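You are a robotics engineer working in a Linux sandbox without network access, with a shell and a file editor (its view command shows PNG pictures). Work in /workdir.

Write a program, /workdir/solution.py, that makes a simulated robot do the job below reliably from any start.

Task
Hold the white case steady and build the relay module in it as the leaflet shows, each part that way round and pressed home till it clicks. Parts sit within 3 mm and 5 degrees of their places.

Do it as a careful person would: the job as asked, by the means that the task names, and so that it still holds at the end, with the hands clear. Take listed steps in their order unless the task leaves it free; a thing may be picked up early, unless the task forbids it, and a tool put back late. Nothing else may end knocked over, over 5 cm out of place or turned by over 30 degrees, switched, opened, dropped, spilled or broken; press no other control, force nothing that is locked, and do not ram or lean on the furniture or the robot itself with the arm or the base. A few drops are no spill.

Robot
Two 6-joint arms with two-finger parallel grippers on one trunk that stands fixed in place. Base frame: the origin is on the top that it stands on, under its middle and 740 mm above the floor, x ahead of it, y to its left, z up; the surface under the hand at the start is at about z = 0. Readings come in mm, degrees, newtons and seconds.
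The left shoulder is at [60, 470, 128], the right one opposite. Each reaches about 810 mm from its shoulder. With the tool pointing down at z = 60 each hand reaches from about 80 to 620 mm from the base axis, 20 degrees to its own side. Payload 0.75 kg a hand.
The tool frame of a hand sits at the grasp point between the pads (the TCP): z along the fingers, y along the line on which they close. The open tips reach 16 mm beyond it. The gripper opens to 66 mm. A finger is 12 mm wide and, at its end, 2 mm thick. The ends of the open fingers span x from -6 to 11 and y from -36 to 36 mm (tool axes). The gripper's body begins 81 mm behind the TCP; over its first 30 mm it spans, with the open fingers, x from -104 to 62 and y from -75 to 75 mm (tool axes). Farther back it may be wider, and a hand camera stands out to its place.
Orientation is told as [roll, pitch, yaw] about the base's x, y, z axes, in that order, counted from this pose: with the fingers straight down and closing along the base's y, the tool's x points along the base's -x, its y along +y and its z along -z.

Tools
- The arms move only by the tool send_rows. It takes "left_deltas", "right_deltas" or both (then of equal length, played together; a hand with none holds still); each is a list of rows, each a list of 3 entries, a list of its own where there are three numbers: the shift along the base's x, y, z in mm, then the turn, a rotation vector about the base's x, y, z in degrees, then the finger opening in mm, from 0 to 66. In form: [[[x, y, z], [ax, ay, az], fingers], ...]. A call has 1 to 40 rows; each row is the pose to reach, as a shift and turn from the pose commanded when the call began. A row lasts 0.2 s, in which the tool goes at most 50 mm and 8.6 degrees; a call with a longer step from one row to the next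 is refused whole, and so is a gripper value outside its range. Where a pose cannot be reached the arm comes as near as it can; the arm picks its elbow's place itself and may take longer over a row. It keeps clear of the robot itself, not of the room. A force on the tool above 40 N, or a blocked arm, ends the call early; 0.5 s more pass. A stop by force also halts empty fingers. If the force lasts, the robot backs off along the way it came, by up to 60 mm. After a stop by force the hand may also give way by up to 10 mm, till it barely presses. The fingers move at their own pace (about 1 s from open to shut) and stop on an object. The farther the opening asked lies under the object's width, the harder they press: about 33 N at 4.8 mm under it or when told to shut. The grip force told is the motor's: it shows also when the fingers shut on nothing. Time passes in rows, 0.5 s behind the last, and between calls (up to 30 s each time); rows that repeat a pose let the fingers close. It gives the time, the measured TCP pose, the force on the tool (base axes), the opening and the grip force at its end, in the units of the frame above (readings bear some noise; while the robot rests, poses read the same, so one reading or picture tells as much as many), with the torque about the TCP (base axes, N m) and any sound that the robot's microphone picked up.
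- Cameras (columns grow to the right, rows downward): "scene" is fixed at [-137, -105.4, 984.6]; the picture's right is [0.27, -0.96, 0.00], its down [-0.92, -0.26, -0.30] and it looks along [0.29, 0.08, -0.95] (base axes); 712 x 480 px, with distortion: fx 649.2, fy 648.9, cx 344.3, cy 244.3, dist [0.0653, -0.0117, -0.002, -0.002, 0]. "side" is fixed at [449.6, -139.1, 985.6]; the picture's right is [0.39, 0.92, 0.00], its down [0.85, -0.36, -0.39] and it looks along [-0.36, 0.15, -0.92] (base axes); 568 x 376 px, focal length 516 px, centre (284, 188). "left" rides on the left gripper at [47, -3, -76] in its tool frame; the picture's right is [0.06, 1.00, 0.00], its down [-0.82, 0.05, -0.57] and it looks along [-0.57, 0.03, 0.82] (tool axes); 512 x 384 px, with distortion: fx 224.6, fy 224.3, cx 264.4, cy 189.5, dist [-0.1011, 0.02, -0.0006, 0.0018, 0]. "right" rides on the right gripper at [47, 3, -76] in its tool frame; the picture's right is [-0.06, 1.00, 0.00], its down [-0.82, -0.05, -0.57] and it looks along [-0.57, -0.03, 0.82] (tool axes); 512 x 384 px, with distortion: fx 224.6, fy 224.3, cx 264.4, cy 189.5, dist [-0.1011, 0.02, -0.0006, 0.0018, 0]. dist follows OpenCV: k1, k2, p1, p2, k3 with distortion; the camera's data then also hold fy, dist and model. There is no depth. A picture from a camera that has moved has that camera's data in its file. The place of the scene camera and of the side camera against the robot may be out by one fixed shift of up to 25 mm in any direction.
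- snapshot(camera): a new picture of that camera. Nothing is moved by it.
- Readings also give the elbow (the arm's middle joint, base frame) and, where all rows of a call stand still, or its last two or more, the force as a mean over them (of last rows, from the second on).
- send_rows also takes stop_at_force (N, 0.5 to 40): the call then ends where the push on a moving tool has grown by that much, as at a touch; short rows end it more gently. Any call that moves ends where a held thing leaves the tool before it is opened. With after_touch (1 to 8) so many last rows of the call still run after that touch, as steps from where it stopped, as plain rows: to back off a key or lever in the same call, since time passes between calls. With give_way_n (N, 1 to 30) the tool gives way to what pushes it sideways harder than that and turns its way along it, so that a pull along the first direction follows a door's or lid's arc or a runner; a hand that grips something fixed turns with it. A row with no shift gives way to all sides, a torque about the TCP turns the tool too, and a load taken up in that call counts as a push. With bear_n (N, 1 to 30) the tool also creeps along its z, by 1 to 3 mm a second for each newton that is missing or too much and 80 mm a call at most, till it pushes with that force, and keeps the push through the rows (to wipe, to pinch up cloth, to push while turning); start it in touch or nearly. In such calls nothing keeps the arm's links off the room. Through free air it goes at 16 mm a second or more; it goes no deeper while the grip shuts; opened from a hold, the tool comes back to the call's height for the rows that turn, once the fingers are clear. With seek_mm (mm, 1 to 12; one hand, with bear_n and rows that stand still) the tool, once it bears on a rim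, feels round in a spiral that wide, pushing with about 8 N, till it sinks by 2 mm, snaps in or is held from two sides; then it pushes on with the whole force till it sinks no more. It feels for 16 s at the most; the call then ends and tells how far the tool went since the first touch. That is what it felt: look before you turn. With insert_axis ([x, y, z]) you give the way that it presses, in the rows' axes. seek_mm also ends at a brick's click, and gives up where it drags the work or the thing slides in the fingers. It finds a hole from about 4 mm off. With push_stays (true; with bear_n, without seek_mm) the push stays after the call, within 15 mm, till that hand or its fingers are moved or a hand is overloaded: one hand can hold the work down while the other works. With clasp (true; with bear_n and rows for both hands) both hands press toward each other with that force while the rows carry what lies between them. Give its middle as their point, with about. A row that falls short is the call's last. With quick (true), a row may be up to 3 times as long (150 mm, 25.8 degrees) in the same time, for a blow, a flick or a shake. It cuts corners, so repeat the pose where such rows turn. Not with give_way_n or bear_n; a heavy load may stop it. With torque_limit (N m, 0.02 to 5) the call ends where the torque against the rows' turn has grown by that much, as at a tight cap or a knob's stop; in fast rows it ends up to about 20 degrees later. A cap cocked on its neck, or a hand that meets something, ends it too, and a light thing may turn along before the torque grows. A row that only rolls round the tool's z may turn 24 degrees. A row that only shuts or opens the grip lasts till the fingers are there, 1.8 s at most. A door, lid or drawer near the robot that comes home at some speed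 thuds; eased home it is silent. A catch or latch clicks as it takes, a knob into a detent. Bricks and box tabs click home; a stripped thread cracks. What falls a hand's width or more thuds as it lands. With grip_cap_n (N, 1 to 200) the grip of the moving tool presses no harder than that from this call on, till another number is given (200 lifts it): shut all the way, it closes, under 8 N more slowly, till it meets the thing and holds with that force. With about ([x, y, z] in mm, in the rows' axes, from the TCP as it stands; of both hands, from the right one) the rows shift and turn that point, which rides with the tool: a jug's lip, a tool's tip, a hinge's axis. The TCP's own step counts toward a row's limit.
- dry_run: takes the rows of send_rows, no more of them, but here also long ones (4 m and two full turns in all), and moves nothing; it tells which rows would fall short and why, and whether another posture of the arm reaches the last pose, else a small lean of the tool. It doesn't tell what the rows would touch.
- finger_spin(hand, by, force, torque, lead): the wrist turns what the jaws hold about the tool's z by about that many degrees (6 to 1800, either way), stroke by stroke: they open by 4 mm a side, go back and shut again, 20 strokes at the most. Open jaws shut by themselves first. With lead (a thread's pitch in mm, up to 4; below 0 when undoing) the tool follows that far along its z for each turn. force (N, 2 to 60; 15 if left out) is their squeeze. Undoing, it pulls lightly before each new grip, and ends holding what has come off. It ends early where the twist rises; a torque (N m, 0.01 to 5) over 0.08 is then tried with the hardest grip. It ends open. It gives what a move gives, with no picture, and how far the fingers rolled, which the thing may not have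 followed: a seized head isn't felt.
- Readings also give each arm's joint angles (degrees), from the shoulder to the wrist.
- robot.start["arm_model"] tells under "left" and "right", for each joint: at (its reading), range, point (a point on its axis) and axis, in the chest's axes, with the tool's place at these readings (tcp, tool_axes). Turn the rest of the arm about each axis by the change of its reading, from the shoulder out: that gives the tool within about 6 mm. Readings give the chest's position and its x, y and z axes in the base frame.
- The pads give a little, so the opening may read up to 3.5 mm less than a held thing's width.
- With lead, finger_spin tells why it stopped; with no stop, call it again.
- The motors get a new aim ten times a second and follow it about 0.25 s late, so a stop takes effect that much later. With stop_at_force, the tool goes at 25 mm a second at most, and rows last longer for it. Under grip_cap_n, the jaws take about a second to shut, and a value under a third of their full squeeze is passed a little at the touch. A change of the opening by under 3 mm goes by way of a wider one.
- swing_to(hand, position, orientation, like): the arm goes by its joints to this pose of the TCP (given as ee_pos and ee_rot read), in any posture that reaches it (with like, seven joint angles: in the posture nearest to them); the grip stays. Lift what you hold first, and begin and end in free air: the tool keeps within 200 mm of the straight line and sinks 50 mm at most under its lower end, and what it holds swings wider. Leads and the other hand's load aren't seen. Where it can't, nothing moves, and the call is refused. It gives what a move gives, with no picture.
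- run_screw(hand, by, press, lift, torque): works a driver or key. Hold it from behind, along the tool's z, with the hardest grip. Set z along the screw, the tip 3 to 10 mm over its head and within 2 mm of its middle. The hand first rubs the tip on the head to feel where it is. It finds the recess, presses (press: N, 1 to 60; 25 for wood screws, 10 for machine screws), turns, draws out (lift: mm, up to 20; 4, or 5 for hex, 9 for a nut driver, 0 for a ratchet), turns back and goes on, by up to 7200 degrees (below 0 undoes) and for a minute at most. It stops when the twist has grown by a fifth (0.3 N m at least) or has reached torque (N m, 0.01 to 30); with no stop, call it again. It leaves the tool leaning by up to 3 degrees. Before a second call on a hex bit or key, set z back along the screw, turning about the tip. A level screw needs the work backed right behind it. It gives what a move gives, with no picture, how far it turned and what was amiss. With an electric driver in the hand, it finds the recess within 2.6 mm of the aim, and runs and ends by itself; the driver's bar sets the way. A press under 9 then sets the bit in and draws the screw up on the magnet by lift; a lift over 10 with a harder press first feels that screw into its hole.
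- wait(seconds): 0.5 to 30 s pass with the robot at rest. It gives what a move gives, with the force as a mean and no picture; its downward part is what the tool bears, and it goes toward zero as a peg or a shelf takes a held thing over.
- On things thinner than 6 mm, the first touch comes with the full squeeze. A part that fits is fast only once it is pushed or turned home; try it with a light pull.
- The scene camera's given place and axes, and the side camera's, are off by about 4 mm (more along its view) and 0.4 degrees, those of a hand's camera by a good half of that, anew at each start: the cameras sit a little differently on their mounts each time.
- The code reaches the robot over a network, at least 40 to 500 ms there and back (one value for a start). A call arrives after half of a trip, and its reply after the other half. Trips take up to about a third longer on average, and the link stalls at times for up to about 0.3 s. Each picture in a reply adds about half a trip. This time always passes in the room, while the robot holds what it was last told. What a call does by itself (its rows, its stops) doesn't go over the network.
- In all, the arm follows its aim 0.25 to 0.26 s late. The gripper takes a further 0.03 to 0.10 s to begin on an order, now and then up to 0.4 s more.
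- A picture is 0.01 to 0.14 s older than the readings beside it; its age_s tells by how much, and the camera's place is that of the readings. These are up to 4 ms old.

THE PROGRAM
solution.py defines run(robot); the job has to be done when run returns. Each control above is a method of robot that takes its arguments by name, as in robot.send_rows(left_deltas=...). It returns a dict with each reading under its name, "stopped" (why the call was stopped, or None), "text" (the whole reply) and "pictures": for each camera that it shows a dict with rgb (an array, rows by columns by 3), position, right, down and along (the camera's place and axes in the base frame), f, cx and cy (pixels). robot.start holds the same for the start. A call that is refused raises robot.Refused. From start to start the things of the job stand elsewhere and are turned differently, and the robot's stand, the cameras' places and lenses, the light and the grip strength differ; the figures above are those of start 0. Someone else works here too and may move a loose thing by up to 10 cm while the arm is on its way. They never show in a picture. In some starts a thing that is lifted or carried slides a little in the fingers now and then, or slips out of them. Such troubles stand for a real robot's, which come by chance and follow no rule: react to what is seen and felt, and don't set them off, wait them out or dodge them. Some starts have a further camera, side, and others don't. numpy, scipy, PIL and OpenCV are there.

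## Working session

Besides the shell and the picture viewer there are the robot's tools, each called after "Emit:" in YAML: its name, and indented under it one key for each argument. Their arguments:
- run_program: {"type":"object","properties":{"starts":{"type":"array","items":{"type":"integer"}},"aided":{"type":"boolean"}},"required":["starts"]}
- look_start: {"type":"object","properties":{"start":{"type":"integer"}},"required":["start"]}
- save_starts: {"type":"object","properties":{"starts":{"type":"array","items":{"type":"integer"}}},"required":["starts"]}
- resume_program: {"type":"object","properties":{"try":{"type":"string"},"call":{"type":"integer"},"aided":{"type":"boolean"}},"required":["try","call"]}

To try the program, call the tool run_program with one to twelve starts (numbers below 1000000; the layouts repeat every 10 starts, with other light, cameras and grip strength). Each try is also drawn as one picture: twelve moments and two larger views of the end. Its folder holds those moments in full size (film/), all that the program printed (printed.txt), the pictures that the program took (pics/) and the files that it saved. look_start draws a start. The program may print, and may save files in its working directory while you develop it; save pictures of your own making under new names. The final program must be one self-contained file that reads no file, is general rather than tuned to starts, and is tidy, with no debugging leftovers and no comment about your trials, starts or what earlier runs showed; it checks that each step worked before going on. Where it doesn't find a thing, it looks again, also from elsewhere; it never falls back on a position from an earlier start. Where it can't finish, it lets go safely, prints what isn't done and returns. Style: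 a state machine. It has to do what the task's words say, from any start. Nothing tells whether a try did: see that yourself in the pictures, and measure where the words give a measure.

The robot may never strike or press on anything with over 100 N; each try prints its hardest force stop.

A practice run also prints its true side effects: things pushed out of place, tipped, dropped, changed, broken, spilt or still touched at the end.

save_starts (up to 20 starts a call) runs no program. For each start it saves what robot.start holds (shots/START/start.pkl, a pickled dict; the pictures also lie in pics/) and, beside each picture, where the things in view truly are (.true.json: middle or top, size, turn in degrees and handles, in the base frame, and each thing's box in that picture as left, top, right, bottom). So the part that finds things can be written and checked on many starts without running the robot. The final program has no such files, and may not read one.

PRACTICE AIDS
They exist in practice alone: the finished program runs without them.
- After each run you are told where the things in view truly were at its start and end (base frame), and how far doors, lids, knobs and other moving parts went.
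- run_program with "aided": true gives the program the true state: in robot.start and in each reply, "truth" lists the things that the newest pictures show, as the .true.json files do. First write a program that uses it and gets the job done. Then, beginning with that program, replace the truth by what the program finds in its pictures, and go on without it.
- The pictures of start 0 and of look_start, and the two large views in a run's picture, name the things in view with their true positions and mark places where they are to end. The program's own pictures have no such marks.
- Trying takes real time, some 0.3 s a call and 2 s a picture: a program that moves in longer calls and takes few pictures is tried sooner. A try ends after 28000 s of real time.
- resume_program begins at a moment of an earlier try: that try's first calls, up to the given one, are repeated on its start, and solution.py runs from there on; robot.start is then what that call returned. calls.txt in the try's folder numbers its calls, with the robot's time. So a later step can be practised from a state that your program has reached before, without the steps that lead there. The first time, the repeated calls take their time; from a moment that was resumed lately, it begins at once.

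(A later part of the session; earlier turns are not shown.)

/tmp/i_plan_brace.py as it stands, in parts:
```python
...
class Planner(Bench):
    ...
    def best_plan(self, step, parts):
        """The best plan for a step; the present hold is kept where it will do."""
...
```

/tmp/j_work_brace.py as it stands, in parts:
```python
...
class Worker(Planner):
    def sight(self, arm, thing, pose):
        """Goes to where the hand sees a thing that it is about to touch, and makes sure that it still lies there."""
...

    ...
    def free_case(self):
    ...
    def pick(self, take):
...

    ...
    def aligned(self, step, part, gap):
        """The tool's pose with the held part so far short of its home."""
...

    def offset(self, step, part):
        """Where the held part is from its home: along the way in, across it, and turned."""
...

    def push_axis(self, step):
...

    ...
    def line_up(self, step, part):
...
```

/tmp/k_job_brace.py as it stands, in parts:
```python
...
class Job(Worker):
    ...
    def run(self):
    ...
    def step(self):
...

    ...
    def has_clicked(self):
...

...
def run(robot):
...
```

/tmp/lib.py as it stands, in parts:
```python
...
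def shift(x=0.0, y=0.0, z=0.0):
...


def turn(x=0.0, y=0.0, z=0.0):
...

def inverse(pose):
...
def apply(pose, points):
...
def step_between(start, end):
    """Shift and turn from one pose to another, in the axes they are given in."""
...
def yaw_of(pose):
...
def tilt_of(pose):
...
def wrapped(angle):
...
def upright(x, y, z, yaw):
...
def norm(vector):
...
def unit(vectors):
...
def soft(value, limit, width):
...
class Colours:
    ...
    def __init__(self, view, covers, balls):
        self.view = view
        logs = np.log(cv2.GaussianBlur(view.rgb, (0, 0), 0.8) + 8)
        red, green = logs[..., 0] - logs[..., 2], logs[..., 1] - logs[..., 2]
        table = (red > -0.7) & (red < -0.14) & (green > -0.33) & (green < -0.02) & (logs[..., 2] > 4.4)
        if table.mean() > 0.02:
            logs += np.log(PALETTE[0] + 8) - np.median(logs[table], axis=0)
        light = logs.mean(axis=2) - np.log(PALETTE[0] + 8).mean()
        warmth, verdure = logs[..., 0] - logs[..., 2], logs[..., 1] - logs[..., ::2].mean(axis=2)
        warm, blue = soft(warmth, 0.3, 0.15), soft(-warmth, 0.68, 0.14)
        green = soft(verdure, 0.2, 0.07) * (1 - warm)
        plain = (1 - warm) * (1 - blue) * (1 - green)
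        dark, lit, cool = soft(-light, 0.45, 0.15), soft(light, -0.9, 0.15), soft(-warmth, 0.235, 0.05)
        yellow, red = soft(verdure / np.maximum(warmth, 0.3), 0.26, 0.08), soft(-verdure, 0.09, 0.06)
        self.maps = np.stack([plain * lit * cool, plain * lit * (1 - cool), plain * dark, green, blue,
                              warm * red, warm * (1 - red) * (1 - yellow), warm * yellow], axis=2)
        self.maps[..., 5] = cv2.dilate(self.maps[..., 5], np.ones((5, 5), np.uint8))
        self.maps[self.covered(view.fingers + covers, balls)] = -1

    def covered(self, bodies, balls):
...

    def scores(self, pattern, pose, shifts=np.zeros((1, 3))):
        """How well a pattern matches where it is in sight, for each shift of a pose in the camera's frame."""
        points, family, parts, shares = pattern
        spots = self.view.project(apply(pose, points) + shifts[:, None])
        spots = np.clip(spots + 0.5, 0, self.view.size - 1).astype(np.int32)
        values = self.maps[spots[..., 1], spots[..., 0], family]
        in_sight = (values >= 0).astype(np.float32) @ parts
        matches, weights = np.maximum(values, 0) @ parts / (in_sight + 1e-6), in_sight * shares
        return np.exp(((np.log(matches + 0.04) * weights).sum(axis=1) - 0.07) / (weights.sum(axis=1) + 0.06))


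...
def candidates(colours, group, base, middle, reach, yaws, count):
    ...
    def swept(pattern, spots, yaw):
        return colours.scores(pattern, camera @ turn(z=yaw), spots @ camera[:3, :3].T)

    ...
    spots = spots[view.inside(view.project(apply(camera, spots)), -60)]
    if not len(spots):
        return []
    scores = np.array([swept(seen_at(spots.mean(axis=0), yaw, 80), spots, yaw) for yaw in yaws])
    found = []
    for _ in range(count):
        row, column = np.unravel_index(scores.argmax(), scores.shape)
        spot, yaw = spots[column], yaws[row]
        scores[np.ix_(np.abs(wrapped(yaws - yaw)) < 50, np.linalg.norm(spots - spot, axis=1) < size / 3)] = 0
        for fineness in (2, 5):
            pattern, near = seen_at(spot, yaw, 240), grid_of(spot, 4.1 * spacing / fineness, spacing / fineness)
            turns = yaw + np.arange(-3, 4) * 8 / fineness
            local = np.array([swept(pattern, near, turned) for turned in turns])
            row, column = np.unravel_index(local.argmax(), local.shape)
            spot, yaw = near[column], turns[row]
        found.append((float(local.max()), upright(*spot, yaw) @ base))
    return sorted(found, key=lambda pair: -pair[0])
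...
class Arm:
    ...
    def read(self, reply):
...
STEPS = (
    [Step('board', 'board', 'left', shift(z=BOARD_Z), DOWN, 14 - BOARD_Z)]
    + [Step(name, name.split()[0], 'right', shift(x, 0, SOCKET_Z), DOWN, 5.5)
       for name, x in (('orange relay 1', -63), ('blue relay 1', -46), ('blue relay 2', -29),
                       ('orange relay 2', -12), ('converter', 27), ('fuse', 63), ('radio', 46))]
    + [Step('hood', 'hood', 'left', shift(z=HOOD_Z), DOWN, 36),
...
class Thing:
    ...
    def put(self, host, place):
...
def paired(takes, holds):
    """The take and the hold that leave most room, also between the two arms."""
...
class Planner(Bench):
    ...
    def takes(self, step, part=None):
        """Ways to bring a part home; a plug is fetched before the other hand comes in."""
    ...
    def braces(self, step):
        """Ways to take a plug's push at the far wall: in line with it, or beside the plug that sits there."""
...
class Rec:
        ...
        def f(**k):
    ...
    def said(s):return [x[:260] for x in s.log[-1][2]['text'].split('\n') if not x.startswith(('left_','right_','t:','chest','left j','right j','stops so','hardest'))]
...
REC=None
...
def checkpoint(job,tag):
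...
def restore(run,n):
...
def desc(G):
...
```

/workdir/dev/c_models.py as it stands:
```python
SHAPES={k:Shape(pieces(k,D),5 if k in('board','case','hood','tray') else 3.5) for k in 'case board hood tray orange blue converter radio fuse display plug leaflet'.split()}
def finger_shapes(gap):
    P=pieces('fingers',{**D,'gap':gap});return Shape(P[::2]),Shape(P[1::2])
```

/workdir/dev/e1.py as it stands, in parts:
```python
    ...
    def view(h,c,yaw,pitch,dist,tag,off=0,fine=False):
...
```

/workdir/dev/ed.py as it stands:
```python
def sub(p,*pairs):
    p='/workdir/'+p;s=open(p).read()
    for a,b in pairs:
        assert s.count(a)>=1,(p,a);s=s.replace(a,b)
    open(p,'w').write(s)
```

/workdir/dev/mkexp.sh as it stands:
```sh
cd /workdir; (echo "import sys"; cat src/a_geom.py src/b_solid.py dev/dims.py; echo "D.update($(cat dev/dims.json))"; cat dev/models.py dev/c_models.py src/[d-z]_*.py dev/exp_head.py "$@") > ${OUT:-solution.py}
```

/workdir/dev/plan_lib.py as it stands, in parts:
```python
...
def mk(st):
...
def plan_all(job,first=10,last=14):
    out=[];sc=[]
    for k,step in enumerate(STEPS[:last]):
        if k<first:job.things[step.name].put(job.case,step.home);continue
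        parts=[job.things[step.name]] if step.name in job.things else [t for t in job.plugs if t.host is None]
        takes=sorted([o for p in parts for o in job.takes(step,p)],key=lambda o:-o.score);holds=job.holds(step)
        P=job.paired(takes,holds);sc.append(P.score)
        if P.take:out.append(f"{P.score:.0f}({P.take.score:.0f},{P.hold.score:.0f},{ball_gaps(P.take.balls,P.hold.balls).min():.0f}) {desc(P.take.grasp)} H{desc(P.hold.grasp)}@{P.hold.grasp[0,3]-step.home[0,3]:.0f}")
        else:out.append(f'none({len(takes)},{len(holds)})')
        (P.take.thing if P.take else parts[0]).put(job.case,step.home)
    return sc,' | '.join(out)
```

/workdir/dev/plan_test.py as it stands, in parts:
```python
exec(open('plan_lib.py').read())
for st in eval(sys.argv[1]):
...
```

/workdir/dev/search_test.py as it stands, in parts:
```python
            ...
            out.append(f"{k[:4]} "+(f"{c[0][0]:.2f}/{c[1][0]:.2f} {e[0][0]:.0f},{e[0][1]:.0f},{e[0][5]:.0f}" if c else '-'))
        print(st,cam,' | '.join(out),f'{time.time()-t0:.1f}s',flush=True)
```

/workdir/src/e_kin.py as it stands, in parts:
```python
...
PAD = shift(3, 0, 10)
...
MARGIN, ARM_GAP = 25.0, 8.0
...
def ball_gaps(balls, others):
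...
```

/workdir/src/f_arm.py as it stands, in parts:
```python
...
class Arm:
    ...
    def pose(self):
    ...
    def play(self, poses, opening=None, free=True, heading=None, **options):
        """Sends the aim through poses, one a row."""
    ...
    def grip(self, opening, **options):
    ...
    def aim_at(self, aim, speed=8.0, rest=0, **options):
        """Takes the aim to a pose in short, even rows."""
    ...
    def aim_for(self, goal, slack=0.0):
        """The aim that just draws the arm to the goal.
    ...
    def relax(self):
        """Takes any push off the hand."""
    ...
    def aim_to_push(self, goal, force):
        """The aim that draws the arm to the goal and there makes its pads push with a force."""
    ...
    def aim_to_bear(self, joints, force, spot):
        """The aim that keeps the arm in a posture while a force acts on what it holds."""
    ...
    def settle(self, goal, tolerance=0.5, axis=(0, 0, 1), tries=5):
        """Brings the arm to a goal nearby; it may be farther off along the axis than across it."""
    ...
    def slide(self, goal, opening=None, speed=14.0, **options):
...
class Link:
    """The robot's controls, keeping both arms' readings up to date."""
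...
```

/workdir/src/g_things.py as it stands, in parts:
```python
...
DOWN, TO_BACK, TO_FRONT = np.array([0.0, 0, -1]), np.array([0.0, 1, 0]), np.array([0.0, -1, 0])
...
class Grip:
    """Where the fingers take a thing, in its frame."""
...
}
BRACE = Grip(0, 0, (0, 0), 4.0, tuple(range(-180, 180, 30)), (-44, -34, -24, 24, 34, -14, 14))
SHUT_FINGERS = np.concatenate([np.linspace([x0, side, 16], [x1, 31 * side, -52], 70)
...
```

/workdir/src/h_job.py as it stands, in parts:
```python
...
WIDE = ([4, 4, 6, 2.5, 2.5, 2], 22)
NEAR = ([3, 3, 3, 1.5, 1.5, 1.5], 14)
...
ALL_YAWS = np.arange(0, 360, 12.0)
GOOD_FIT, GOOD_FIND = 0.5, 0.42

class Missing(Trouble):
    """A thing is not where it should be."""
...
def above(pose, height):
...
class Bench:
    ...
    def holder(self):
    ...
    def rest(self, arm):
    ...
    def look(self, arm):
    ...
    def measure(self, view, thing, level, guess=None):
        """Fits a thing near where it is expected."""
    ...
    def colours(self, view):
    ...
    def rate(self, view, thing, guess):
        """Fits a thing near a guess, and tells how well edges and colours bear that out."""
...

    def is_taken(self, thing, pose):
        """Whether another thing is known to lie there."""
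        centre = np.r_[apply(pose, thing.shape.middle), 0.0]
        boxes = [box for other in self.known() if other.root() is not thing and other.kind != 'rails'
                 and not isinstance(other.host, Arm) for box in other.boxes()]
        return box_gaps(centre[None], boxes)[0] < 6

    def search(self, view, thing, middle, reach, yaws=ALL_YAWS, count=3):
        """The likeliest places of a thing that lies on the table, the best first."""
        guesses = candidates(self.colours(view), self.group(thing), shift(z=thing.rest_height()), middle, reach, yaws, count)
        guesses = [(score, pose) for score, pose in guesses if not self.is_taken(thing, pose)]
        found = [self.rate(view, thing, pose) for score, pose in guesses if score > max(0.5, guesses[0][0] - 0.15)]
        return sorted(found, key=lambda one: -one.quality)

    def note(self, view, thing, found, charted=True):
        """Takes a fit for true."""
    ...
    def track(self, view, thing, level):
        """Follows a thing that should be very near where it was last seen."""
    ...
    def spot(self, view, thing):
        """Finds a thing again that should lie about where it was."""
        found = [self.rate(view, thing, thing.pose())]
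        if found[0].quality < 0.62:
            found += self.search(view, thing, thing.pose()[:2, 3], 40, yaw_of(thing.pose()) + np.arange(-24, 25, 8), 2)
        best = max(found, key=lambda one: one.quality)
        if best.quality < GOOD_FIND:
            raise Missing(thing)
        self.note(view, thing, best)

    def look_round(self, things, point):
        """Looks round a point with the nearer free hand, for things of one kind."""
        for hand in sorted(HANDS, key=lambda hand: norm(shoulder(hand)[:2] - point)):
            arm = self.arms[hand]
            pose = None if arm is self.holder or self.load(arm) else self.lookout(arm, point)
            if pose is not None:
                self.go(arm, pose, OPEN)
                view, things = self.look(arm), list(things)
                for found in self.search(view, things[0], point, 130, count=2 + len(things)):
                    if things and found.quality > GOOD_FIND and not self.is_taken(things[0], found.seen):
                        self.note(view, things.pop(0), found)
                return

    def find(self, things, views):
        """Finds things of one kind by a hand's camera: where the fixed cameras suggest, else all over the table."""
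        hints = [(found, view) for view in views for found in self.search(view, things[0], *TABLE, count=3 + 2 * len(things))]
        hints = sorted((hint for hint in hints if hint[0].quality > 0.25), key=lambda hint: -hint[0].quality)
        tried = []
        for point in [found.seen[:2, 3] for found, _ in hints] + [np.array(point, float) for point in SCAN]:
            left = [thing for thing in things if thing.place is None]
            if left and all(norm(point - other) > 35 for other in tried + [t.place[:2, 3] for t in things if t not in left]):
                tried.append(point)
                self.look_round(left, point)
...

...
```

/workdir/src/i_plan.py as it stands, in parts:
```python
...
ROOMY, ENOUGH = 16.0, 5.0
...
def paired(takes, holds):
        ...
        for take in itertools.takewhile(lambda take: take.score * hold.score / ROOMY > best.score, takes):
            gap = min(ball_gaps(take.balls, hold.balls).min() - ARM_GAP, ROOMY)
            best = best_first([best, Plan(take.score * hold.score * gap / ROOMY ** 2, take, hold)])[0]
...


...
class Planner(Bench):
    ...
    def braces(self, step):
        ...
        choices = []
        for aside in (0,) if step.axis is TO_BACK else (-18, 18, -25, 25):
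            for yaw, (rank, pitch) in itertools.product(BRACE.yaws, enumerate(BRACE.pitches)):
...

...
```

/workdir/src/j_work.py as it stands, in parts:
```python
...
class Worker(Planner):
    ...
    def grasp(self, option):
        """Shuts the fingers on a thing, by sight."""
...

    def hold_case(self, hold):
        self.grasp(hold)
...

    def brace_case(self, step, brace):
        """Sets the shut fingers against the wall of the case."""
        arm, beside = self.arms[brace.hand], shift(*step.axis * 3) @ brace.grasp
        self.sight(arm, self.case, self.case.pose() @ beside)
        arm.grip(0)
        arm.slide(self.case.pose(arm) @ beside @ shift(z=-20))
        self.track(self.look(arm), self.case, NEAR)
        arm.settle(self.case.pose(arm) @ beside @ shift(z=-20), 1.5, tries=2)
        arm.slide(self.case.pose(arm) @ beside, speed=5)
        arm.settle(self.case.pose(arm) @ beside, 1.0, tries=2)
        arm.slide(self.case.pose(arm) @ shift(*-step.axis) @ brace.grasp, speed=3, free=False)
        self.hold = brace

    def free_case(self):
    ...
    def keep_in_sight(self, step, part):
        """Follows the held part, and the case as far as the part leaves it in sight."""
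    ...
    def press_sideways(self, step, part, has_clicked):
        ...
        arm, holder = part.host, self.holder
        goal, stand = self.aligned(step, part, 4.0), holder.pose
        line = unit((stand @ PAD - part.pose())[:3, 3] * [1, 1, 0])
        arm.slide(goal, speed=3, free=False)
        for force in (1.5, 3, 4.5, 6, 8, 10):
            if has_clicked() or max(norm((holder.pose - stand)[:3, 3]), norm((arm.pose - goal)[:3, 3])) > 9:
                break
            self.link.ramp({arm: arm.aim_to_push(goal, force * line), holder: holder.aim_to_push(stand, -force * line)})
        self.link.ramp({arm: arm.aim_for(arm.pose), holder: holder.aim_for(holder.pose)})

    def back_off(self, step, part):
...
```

```bash
cd /workdir/dev
cat > e8.py <<'E'
def both(job,tag):
    L,R=job.arms['left'],job.arms['right'];o=[]
    for a in(L,R):
        v=job.look(a);f=job.measure(v,job.case,WIDE,job.case.pose(a));job.note(v,job.case,f,False)
        o.append(f'{a.hand} #{len(REC.log)} sup {f.support:.2f} case {f.seen[:3,3]} {yaw_of(f.seen):.1f} tilt {tilt_of(f.seen):.1f} tip {apply(inverse(f.seen)@a.pose,[3,0,16])} F {a.force}')
    print('>'+tag,' | '.join(o),'gap',job.offset(job.step,job.part),job.link.clicks,job.link.pops)
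def brace_case(self, step, brace):
    arm, beside = self.arms[brace.hand], shift(*step.axis * 2) @ brace.grasp
    self.sight(arm, self.case, self.case.pose() @ beside)
    arm.grip(0)
    arm.slide(self.case.pose(arm) @ beside @ shift(z=-20))
    self.track(self.look(arm), self.case, NEAR)
    arm.slide(self.case.pose(arm) @ above(beside,3), speed=5)
    for k in range(3):
        self.track(self.look(arm), self.case, NEAR);print('>tip',apply(inverse(self.case.pose(arm))@arm.pose,[3,0,16]),apply(above(beside,3),[3,0,16]))
        if k<2:arm.settle(self.case.pose(arm) @ above(beside,3), 0.8, tries=2)
    r=arm.play([arm.aim]*3,free=False,bear_n=12,push_stays=True,insert_axis=[0,0,-1]);print('>',REC.said(),arm.pose[:3,3],arm.force)
    self.hold = brace
def main(r):
    job=restore('027_start22',402);step=job.step
    job.rest(job.arms['right']);job.free_case();job.rest(job.arms['left'])
    job.plan=job.best_plan(step,[p for p in job.plugs if not p.host]);job.pick(job.plan.take)
    part=job.part;arm=part.host;job.clicks_before=job.link.clicks
    job.rest(arm);checkpoint(job,'picked');brace_case(job,step,job.plan.hold);holder=job.holder
    job.line_up(step,part);checkpoint(job,'lined')
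    both(job,'start')
    arm.slide(job.aligned(step, part, 5.0), speed=3, free=False);both(job,'slid')
    for force in (1.5,3,4.5,6):
        goal=job.aligned(step,part,max(job.offset(step,part)[0]-2,0));push=force*job.push_axis(step)
        arm.aim_at(arm.aim_to_push(goal,push),speed=5,rest=1,free=False);both(job,f'F{force}')
        if job.has_clicked():break
    arm.relax();both(job,'relaxed')
E
sh mkexp.sh dev/e8.py
```

```text
(no output)
```

Emit:
resume_program:
  try: "027_start22"
  call: 402

```text
start 22: the program ran to its end; ended at 687 s after 53 calls; force stops 0; side effects: rm case is still touched; rm plug0 is still touched; picture: runs/032_start22/film.png
truly, at the start (base frame, mm): white module case middle [181.0, 22.0, 7.0], turned -56.0 degrees; green relay board middle [48.0, 278.0, 28.0], turned -118.0 degrees; orange relay middle [315.0, -244.0, 21.0], turned -125.0 degrees; blue relay middle [261.0, -323.0, 21.0], turned -125.0 degrees; blue relay middle [288.0, -283.0, 21.0], turned -125.0 degrees; orange relay middle [233.0, -362.0, 21.0], turned -125.0 degrees; silver converter module middle [243.0, -243.0, 20.0], turned -125.0 degrees; red radio module middle [268.0, -206.0, 22.0], turned -125.0 degrees; yellow fuse middle [222.0, -274.0, 19.0], turned -125.0 degrees; grey module hood middle [224.0, 274.0, 24.0], turned -69.0 degrees; black display middle [187.0, -323.0, 15.0], turned -125.0 degrees; green terminal plug middle [102.0, -156.0, 7.0], turned -121.0 degrees; green terminal plug middle [33.0, -155.0, 7.0], turned -121.0 degrees; green terminal plug middle [66.0, -216.0, 7.0], turned 101.0 degrees; green terminal plug middle [56.0, -278.0, 7.0], turned 55.0 degrees; leaflet middle [465.0, 107.0, 133.0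], turned -106.0 degrees
truly, at the end (base frame, mm): white module case middle [196.0, 21.0, 7.0], turned -51.0 degrees; green relay board middle [196.0, 21.0, 24.0], turned -51.0 degrees; grey module hood middle [196.0, 21.0, 34.0], turned -51.0 degrees; black display middle [218.0, -7.0, 61.0], turned -51.0 degrees; green terminal plug middle [181.0, -37.0, 22.0], turned -51.0 degrees; green terminal plug middle [33.0, -155.0, 7.0], turned -121.0 degrees; green terminal plug middle [136.0, 19.0, 22.0], turned -51.0 degrees; green terminal plug middle [56.0, -278.0, 7.0], turned 55.0 degrees; leaflet middle [465.0, 107.0, 133.0], turned -106.0 degrees; parts holder middle [250.0, -288.0, 6.0], turned -125.0 degrees; plate rest middle [48.0, 278.0, 6.0], turned -118.0 degrees
>tip [31.1 52.5  7.2] [34.6 52.4  9.7]
>tip [34.5 51.9  9.7] [34.6 52.4  9.7]
>tip [34.7 52.   9.8] [34.6 52.4  9.7]
> [] [239.5  33.8  13.9] [-4.4  7.7  5.7]
>start left #34 sup 0.63 case [171.3  24.3  -0.7] -55.8 tilt 0.3 tip [38.5 51.4  3.2] F [-3.1  8.9 14.1] | right #35 sup 0.73 case [173.7  24.6   0.5] -55.9 tilt 1.2 tip [ 35.7 -60.4  21.3] F [ 0.5 -3.  -3.3] gap (np.float64(10.973384942719576), array([-0.3,  0. ,  0.2]), array([ 0.1,  0.1, -0. ])) 11 0
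>slid left #37 sup 0.62 case [171.4  24.1  -0.7] -55.8 tilt 0.1 tip [38.6 51.5  3.3] F [-2.9  8.3 14.7] | right #38 sup 0.74 case [173.3  23.9   0.5] -55.7 tilt 1.1 tip [ 35.5 -57.7  20.3] F [ -2.1 -10.6  -1. ] gap (np.float64(8.286784517029375), array([-0.5,  0. , -0.8]), array([-0.4, -0.1, -0. ])) 11 0
>F1.5 left #40 sup 0.65 case [173.3  24.   -0.5] -54.7 tilt 0.2 tip [41.1 51.4  3.4] F [-1.1  5.6 12.3] | right #41 sup 0.74 case [175.4  23.5   0.5] -55.0 tilt 1.3 tip [ 35.6 -56.5  20.2] F [-2.9 -3.2  0.2] gap (np.float64(7.0259567109167875), array([-0.3,  0. , -0.9]), array([-0.2, -0.4, -0.6])) 11 0
>F3 left #43 sup 0.65 case [177.7  24.3  -0.6] -53.2 tilt 0.3 tip [43.3 51.2  3.4] F [ 2.7  7.2 12.5] | right #44 sup 0.73 case [179.7  23.9   0.8] -53.4 tilt 0.7 tip [ 35.6 -55.3  19.9] F [-5.3 -6.7  1. ] gap (np.float64(5.783554282737697), array([-0.2,  0. , -1.2]), array([ 1.1, -1. , -1.1])) 11 0
>F4.5 left #46 sup 0.65 case [183.7  22.6  -0.6] -51.1 tilt 0.4 tip [42.3 51.3  3.5] F [ 5.4  8.8 13.9] | right #47 sup 0.73 case [185.8  22.4   1. ] -51.4 tilt 0.7 tip [ 35.7 -54.1  20. ] F [-10.5 -15.8  -0.4] gap (np.float64(4.641617066923018), array([-0. ,  0. , -1.1]), array([ 0.6, -1.6, -1.2])) 11 0
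>F6 left #49 sup 0.66 case [189.5  20.6  -0.4] -49.4 tilt 0.5 tip [40.3 51.2  3.4] F [ 8.8 10.8 14.6] | right #50 sup 0.52 case [188.5  20.3   0.9] -51.0 tilt 1.2 tip [ 39.1 -47.6  18.3] F [-13.3 -11.6   1.1] gap (np.float64(-2.101355815010862), array([ 3.3,  0. , -2.7]), array([ 2.2, -1.2,  0.4])) 12 0
>relaxed left #52 sup 0.66 case [187.4  20.2  -1.1] -51.3 tilt 0.1 tip [38.9 51.3  3.4] F [ 4.2  7.3 12.5] | right #53 sup 0.72 case [189.4  20.2   0.5] -51.5 tilt 1.1 tip [ 36.2 -50.4  20. ] F [-2.5  0.6 -1.3] gap (np.float64(0.9412593582347455), array([ 0.3,  0. , -1.1]), array([-0.1, -1.5,  0.5])) 12 0
real 129s cpu 9s
```

```bash
cd /workdir/dev; python - <<'E'
from ed import sub
sub('src/j_work.py',
("""        arm, beside = self.arms[brace.hand], shift(*step.axis * 3) @ brace.grasp
        self.sight(arm, self.case, self.case.pose() @ beside)
        arm.grip(0)
        arm.slide(self.case.pose(arm) @ beside @ shift(z=-20))
        self.track(self.look(arm), self.case, NEAR)
        arm.settle(self.case.pose(arm) @ beside @ shift(z=-20), 1.5, tries=2)
        arm.slide(self.case.pose(arm) @ beside, speed=5)
        arm.settle(self.case.pose(arm) @ beside, 1.0, tries=2)
        arm.slide(self.case.pose(arm) @ shift(*-step.axis) @ brace.grasp, speed=3, free=False)
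        self.hold = brace
""","""        arm, beside = self.arms[brace.hand], shift(*step.axis * 3) @ brace.grasp
        self.sight(arm, self.case, self.case.pose() @ beside)
        arm.grip(0)
        self.hold = brace
        for goal, tolerance in ((beside @ shift(z=-20), 2.5), (beside, 1.2)):
            arm.slide(self.case.pose(arm) @ goal, speed=8)
            self.home_in(arm, goal, tolerance)
        arm.slide(self.case.pose(arm) @ shift(*-step.axis) @ brace.grasp, speed=3, free=False)
"""),
("""    def hold_case(self, hold):""",'''    def home_in(self, arm, goal, tolerance):
        """Brings the empty hand to a pose in the case's frame, by sight."""
        for _ in range(4):
            self.track(self.look(arm), self.case, NEAR)
            if norm(step_between(arm.pose @ PAD, self.case.pose(arm) @ goal @ PAD)[:3]) < tolerance:
                return
            arm.settle(self.case.pose(arm) @ goal, 0.6 * tolerance, tries=2)

    def hold_case(self, hold):'''),
("""        goal, stand = self.aligned(step, part, 4.0), holder.pose
        line = unit((stand @ PAD - part.pose())[:3, 3] * [1, 1, 0])
        arm.slide(goal, speed=3, free=False)
        for force in (1.5, 3, 4.5, 6, 8, 10):
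            if has_clicked() or max(norm((holder.pose - stand)[:3, 3]), norm((arm.pose - goal)[:3, 3])) > 9:
                break
            self.link.ramp({arm: arm.aim_to_push(goal, force * line), holder: holder.aim_to_push(stand, -force * line)})
        self.link.ramp({arm: arm.aim_for(arm.pose), holder: holder.aim_for(holder.pose)})
""","""        stand, tip = holder.joints, apply(holder.pose, [3, 0, 14])
        line = unit(self.push_axis(step) + unit((tip - part.pose()[:3, 3]) * [1, 1, 0]))
        arm.slide(self.aligned(step, part, 5.0), speed=3, free=False)
        for force in (2, 3.5, 5, 6.5, 8):
            self.keep_in_sight(step, part)
            gap, across, turned = self.offset(step, part)
            if has_clicked() or norm(across) > 4 or norm(turned) > 6 or norm(apply(holder.pose, [3, 0, 14]) - tip) > 12:
                break
            self.link.ramp({arm: arm.aim_to_push(self.aligned(step, part, max(gap - 2, 0)), force * line),
                            holder: holder.aim_to_bear(stand, force * (line - 0.4 * DOWN), tip)})
        self.link.ramp({arm: arm.aim_for(arm.pose), holder: holder.aim_for(holder.pose)})
"""))
sub('src/g_things.py',("BRACE = Grip(0, 0, (0, 0), 4.0, tuple(range(-180, 180, 30)), (-44, -34, -24, 24, 34, -14, 14))","BRACE = Grip(0, 0, (0, 0), 3.0, tuple(range(-180, 180, 20)), (-44, -52, -34, -24, 24, 34, 44, -14, 14))"))
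sub('src/i_plan.py',("for aside in (0,) if step.axis is TO_BACK else (-18, 18, -25, 25):","for aside in (0, -12, 12) if step.axis is TO_BACK else (-18, 18, -25, 25):"),
("gap = min(ball_gaps(take.balls, hold.balls).min() - ARM_GAP, ROOMY)","gap = min(1.5 * (ball_gaps(take.balls, hold.balls).min() + 2 - ARM_GAP), ROOMY)"))
E
cat > e9.py <<'E'
def both(job,tag):
    L,R=job.arms['left'],job.arms['right'];o=[]
    for a in(L,R):
        v=job.look(a);f=job.measure(v,job.case,WIDE,job.case.pose(a))
        o.append(f'{a.hand} #{len(REC.log)} sup {f.support:.2f} case {f.seen[:3,3]} {yaw_of(f.seen):.1f} tilt {tilt_of(f.seen):.1f} tip {apply(inverse(f.seen)@a.pose,[3,0,16])}')
    print('>'+tag,' | '.join(o),'gap',job.offset(job.step,job.part),job.link.clicks,job.link.pops)
def main(r):
    job=restore('027_start22',483);job.plan=job.best_plan(job.step,[job.part]);P=job.plan
    print('>',P.score,desc(P.hold.grasp),P.hold.grasp[:3,3])
    ramp=Link.ramp
    def f(s,aims):both(job,'ramp');return ramp(s,aims)
    Link.ramp=f
    job.run()
E
sh mkexp.sh dev/e9.py
```

```text
(no output)
```

Emit:
resume_program:
  try: "027_start22"
  call: 483

```text
start 22: the program ran to its end; ended at 764 s after 0 calls; force stops 0; side effects: rm plug3 is still touched; picture: runs/033_start22/film.png
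truly, at the start (base frame, mm): white module case middle [181.0, 22.0, 7.0], turned -56.0 degrees; green relay board middle [48.0, 278.0, 28.0], turned -118.0 degrees; orange relay middle [315.0, -244.0, 21.0], turned -125.0 degrees; blue relay middle [261.0, -323.0, 21.0], turned -125.0 degrees; blue relay middle [288.0, -283.0, 21.0], turned -125.0 degrees; orange relay middle [233.0, -362.0, 21.0], turned -125.0 degrees; silver converter module middle [243.0, -243.0, 20.0], turned -125.0 degrees; red radio module middle [268.0, -206.0, 22.0], turned -125.0 degrees; yellow fuse middle [222.0, -274.0, 19.0], turned -125.0 degrees; grey module hood middle [224.0, 274.0, 24.0], turned -69.0 degrees; black display middle [187.0, -323.0, 15.0], turned -125.0 degrees; green terminal plug middle [102.0, -156.0, 7.0], turned -121.0 degrees; green terminal plug middle [33.0, -155.0, 7.0], turned -121.0 degrees; green terminal plug middle [66.0, -216.0, 7.0], turned 101.0 degrees; green terminal plug middle [56.0, -278.0, 7.0], turned 55.0 degrees; leaflet middle [465.0, 107.0, 133.0], turned -106.0 degrees
truly, at the end (base frame, mm): white module case middle [201.0, 20.0, 7.0], turned -54.0 degrees; green relay board middle [201.0, 20.0, 24.0], turned -54.0 degrees; grey module hood middle [201.0, 20.0, 34.0], turned -54.0 degrees; black display middle [222.0, -9.0, 61.0], turned -54.0 degrees; green terminal plug middle [184.0, -37.0, 22.0], turned -54.0 degrees; green terminal plug middle [79.0, -90.0, 7.0], turned -123.0 degrees; green terminal plug middle [142.0, 22.0, 22.0], turned -54.0 degrees; green terminal plug middle [55.0, -279.0, 55.0], turned 55.0 degrees; parts holder middle [250.0, -288.0, 6.0], turned -125.0 degrees; plate rest middle [48.0, 278.0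, 6.0], turned -118.0 degrees; leaflet middle [465.0, 107.0, 133.0], turned -106.0 degrees; carton of rail clips middle [570.0, 455.0, 28.0], turned -86.0 degrees
Traceback (most recent call last):
.  File "solution.py", line 2223, in run
.    try:main(r)
.        ~~~~^^^
.  File "solution.py", line 2234, in main
.    print('>',P.score,desc(P.hold.grasp),P.hold.grasp[:3,3])
.                           ^^^^^^^^^^^^
.AttributeError: 'NoneType' object has no attribute 'grasp'
.
real 1s cpu 2s
```

```bash
cd /workdir/dev; OUT=/tmp/lib.py sh mkexp.sh; cat > pt.py <<'E'
exec(open('plan_lib.py').read())
for st in eval(sys.argv[1]):
    job=mk(st);out=[]
    for k,step in enumerate(STEPS):
        if k<10:job.things[step.name].put(job.case,step.home);continue
        o=''
        for PUSH_LEAD in (25,0):
            t0=time.time();takes=job.takes(step);H=job.braces(step)
            P=paired(takes,H)
            if PUSH_LEAD:o+=f'T{takes[0].score if takes else 0:.0f}'
            o+=f' {P.score:.0f}({P.take.score:.0f},{P.hold.score:.0f},{ball_gaps(P.take.balls,P.hold.balls).min():.0f})'+(f' {desc(P.take.grasp)} {desc(P.hold.grasp)}' if PUSH_LEAD else '') if P.take else ' -'
        out.append(o);job.plugs[k-10].put(job.case,step.home)
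    print(st,' | '.join(out),f'{time.time()-t0:.1f}s',flush=True)
E
(timeout 560 python pt.py "range(0,5)" > /tmp/p1.txt 2>&1 &  timeout 560 python pt.py "range(5,10)" > /tmp/p2.txt 2>&1; wait); cat /tmp/p1.txt /tmp/p2.txt
```

```text
0 T13 8(13,10,17) y90p-0 y140p44 9(13,14,15) | T16 11(12,15,21) y90p-24 y140p24 15(16,15,17) | T16 12(16,13,19) y-90p-6 y20p-52 12(16,13,52) | T16 8(12,11,17) y90p-18 y-80p24 10(16,11,21) 0.9s
1 T0 - - | T0 - - | T16 13(16,13,42) y-90p-0 y60p-52 13(16,13,46) | T16 - - 0.9s
2 T16 15(15,16,17) y-90p-6 y-60p-52 15(15,16,38) | T16 16(16,16,25) y-90p-0 y-40p-52 16(16,16,59) | T16 - 4(16,5,16) | T16 7(13,10,16) y-90p8 y80p-34 10(16,10,29) 0.9s
3 T16 16(16,16,20) y-90p-0 y-80p-44 16(16,16,59) | T16 15(16,16,19) y-90p-6 y-60p-52 16(16,16,47) | T16 13(16,13,20) y-90p-0 y60p-44 13(16,13,55) | T16 10(15,11,22) y90p-18 y-140p24 12(16,12,30) 1.1s
4 T5 3(5,10,17) y90p-0 y140p44 4(5,14,15) | T16 16(16,16,31) y-90p-0 y-60p-52 16(16,16,59) | T16 - - | T16 6(15,7,17) y90p-18 y-100p24 9(15,9,22) 1.0s
5 T16 9(12,15,14) y-90p8 y-100p-34 15(16,15,32) | T4 - - | T16 13(16,13,18) y-90p-0 y60p-44 13(16,13,55) | T16 2(15,2,25) y90p-12 y-140p34 2(16,2,47) 0.9s
6 T16 11(16,12,19) y90p-6 y120p44 15(16,16,21) | T16 16(16,16,24) y-90p-0 y-40p-52 16(16,16,59) | T16 12(16,13,19) y-90p-6 y20p-52 13(16,13,19) | T16 10(15,11,19) y90p-18 y-80p24 11(16,11,30) 1.0s
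7 T16 14(16,16,16) y-90p-0 y-60p-44 16(16,16,54) | T16 14(16,16,16) y-90p-0 y-60p-44 16(16,16,48) | T16 13(16,13,19) y-90p-0 y60p-44 13(16,13,55) | T16 12(16,12,22) y-90p-0 y60p-44 12(16,12,30) 1.2s
8 T16 11(15,12,19) y90p-6 y140p44 14(15,15,21) | T16 12(12,16,17) y-90p-6 y-60p-52 14(16,14,22) | T16 13(16,13,17) y-90p-0 y40p-44 13(16,13,55) | T16 7(14,9,28) y90p-30 y-60p14 8(15,9,26) 1.1s
9 T16 16(16,16,19) y-90p-0 y-60p-44 16(16,16,54) | T9 8(9,16,16) y-90p-6 y-40p-52 9(9,16,47) | T16 13(16,13,17) y-90p-0 y60p-44 13(16,13,46) | T16 13(16,13,17) y-90p-0 y60p-44 13(16,13,60) 1.1s
```

```bash
cd /workdir/dev; python - <<'E'
from ed import sub
sub('src/d_wsearch.py',
("""        self.maps = np.stack([plain * lit * cool, plain * lit * (1 - cool), plain * dark, green, blue,
""","""        bluish = soft(-warmth, 0.235 + 0.25 * np.clip(light, -0.4, 0), 0.05)
        self.maps = np.stack([plain * lit * bluish, plain * lit * (1 - cool), plain * dark, green, blue,
"""),
("""        self.maps[self.covered(""","""        glare = cv2.dilate(soft(view.smooth.min(axis=2), 240, 8), np.ones((5, 5), np.uint8))
        self.maps = np.maximum(self.maps, 0.5 * glare[..., None])
        self.maps[self.covered("""),
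("""    def scores(self, pattern, pose, shifts=np.zeros((1, 3))):
        \"\"\"How well a pattern matches where it is in sight, for each shift of a pose in the camera's frame.\"\"\"
""","""    def scores(self, pattern, pose, shifts=np.zeros((1, 3)), doubt=0.07):
        \"\"\"How well a pattern matches, for each shift of a pose in the camera's frame; doubt counts for what is hidden.\"\"\"
"""),
("""        return np.exp(((np.log(matches + 0.04) * weights).sum(axis=1) - 0.07) / (weights.sum(axis=1) + 0.06))
""","""        share = weights.sum(axis=1)
        return np.exp(((np.log(matches + 0.04) * weights).sum(axis=1) - 0.07 - (doubt - 0.07) * (1 - share)) / (share + 0.06))
"""),
("        return colours.scores(pattern, camera @ turn(z=yaw), spots @ camera[:3, :3].T)","        return colours.scores(pattern, camera @ turn(z=yaw), spots @ camera[:3, :3].T, 0.6 if size < 80 else 0.07)"),
("        scores[np.ix_(np.abs(wrapped(yaws - yaw)) < 50, np.linalg.norm(spots - spot, axis=1) < size / 3)] = 0\n",
 "        scores[:, np.linalg.norm(spots - spot, axis=1) < max(size / 3, 18)] = 0\n"),
)
sub('src/h_job.py',
("""    def is_taken(self""",'''    def rate_all_ways(self, view, thing, guess):
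        """The best fit among the ways round in which a thing looks much alike."""
        found = [self.rate(view, thing, guess)]
        if found[0].quality > 0.2:
            level = upright(*found[0].seen[:2, 3], guess[2, 3], yaw_of(found[0].seen))
            found += [self.rate(view, thing, level @ turn(z=angle)) for angle in LOOKALIKES.get(thing.kind, ())]
        return max(found, key=lambda one: one.quality)

    def is_taken(self'''),
("found = [self.rate(view, thing, pose) for score, pose in guesses if score > max(0.5, guesses[0][0] - 0.15)]",
 "rate = self.rate_all_ways if yaws is ALL_YAWS else self.rate\n        found = [rate(view, thing, pose) for score, pose in guesses if score > max(0.5, guesses[0][0] - 0.25)]"),
("GOOD_FIT, GOOD_FIND = 0.5, 0.42","LOOKALIKES = {'plug': (90, 180, 270), 'board': (180,), 'case': (180,), 'hood': (180,), 'radio': (180,), 'display': (180,)}\nGOOD_FIT, GOOD_FIND = 0.5, 0.42"),
("""        found = [self.rate(view, thing, thing.pose())]
        if found[0].quality < 0.62:
""","""        found = [(self.rate_all_ways if thing.kind == 'plug' else self.rate)(view, thing, thing.pose())]
        if found[0].quality < 0.62:
"""),
("""        if best.quality < GOOD_FIND:
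            raise Missing(thing)
""","""        if best.quality < (0.6 if best.support > 0.65 else 1) * GOOD_FIND:
            raise Missing(thing)
"""),
("count=2 + len(things)","count=1 + len(things)"),
("count=3 + 2 * len(things)","count=3 + len(things)"),
)
E
OUT=/tmp/lib.py sh mkexp.sh; cat search_test.py; cat ld.py
```

```text
import pickle,glob,json,time,sys
exec(open('/tmp/lib.py').read())
from mont import mont
def all_truth(st):
    T={}
    for f in glob.glob(f'/workdir/shots/{st}/pics/*.true.json')+glob.glob(f'/workdir/shots/{(st+10)%20}/pics/*.true.json'):
        for t in json.load(open(f))['things']:
            if not any(u['name']==t['name'] and norm(np.subtract(u['centre'],t['centre']))<8 for u in T.values()):T[len(T)]=t
    return list(T.values())
class R:pass
def job_of(st):
    r=R();r.start=pickle.load(open(f'/workdir/shots/{st}/start.pkl','rb'));job=Job(r);from_truth(job,all_truth(st));return r,job
if __name__=='__main__':
  for st in map(int,sys.argv[1:]):
    r,job=job_of(st)
    for cam in('scene','side'):
        if cam not in r.start['pictures']:continue
        v=View(r.start['pictures'][cam]);t0=time.time();C=Colours(v,(),np.concatenate([POST_BALLS,BASE_BALLS]+[arm_balls(h,a.joints,hand_balls(66)) for h,a in job.arms.items()]));out=[]
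        for k in('case','board','hood','tray','leaflet'):
            th=job.things[k];P=th.pose();G=job.group(th)
            c=candidates(C,G,shift(z=REST_HEIGHT.get(k,0)),(150,0) if k!='leaflet' else (450,0),(220,380) if k!='leaflet' else (170,220),np.arange(0,360,12.) if k!='leaflet' else np.arange(-132,-47,6.),3)
            e=[step_between(P,p) for s,p in c]
            out.append(f"{k[:4]} "+(f"{c[0][0]:.2f}/{c[1][0]:.2f} {e[0][0]:.0f},{e[0][1]:.0f},{e[0][5]:.0f}" if c else '-'))
        print(st,cam,' | '.join(out),f'{time.time()-t0:.1f}s',flush=True)
import pickle,glob,sys,cv2,numpy as np
from mont import mont
def load(run):
    d=glob.glob(f'/workdir/runs/{run:03d}_*')[0] if isinstance(run,int) else run
    return unpack(pickle.load(open(d+'/log.pkl','rb')))
def unpack(x):
    for n,k,r in x[1]:
        for p in r.get('pictures',{}).values():
            if p['rgb'].ndim<3:p['rgb']=cv2.imdecode(p['rgb'],1)
    return x
def pic(l,i): 
    return list(l[i][2]['pictures'].values())[0]
def bgr(p): return p['rgb'][...,::-1].copy()
```

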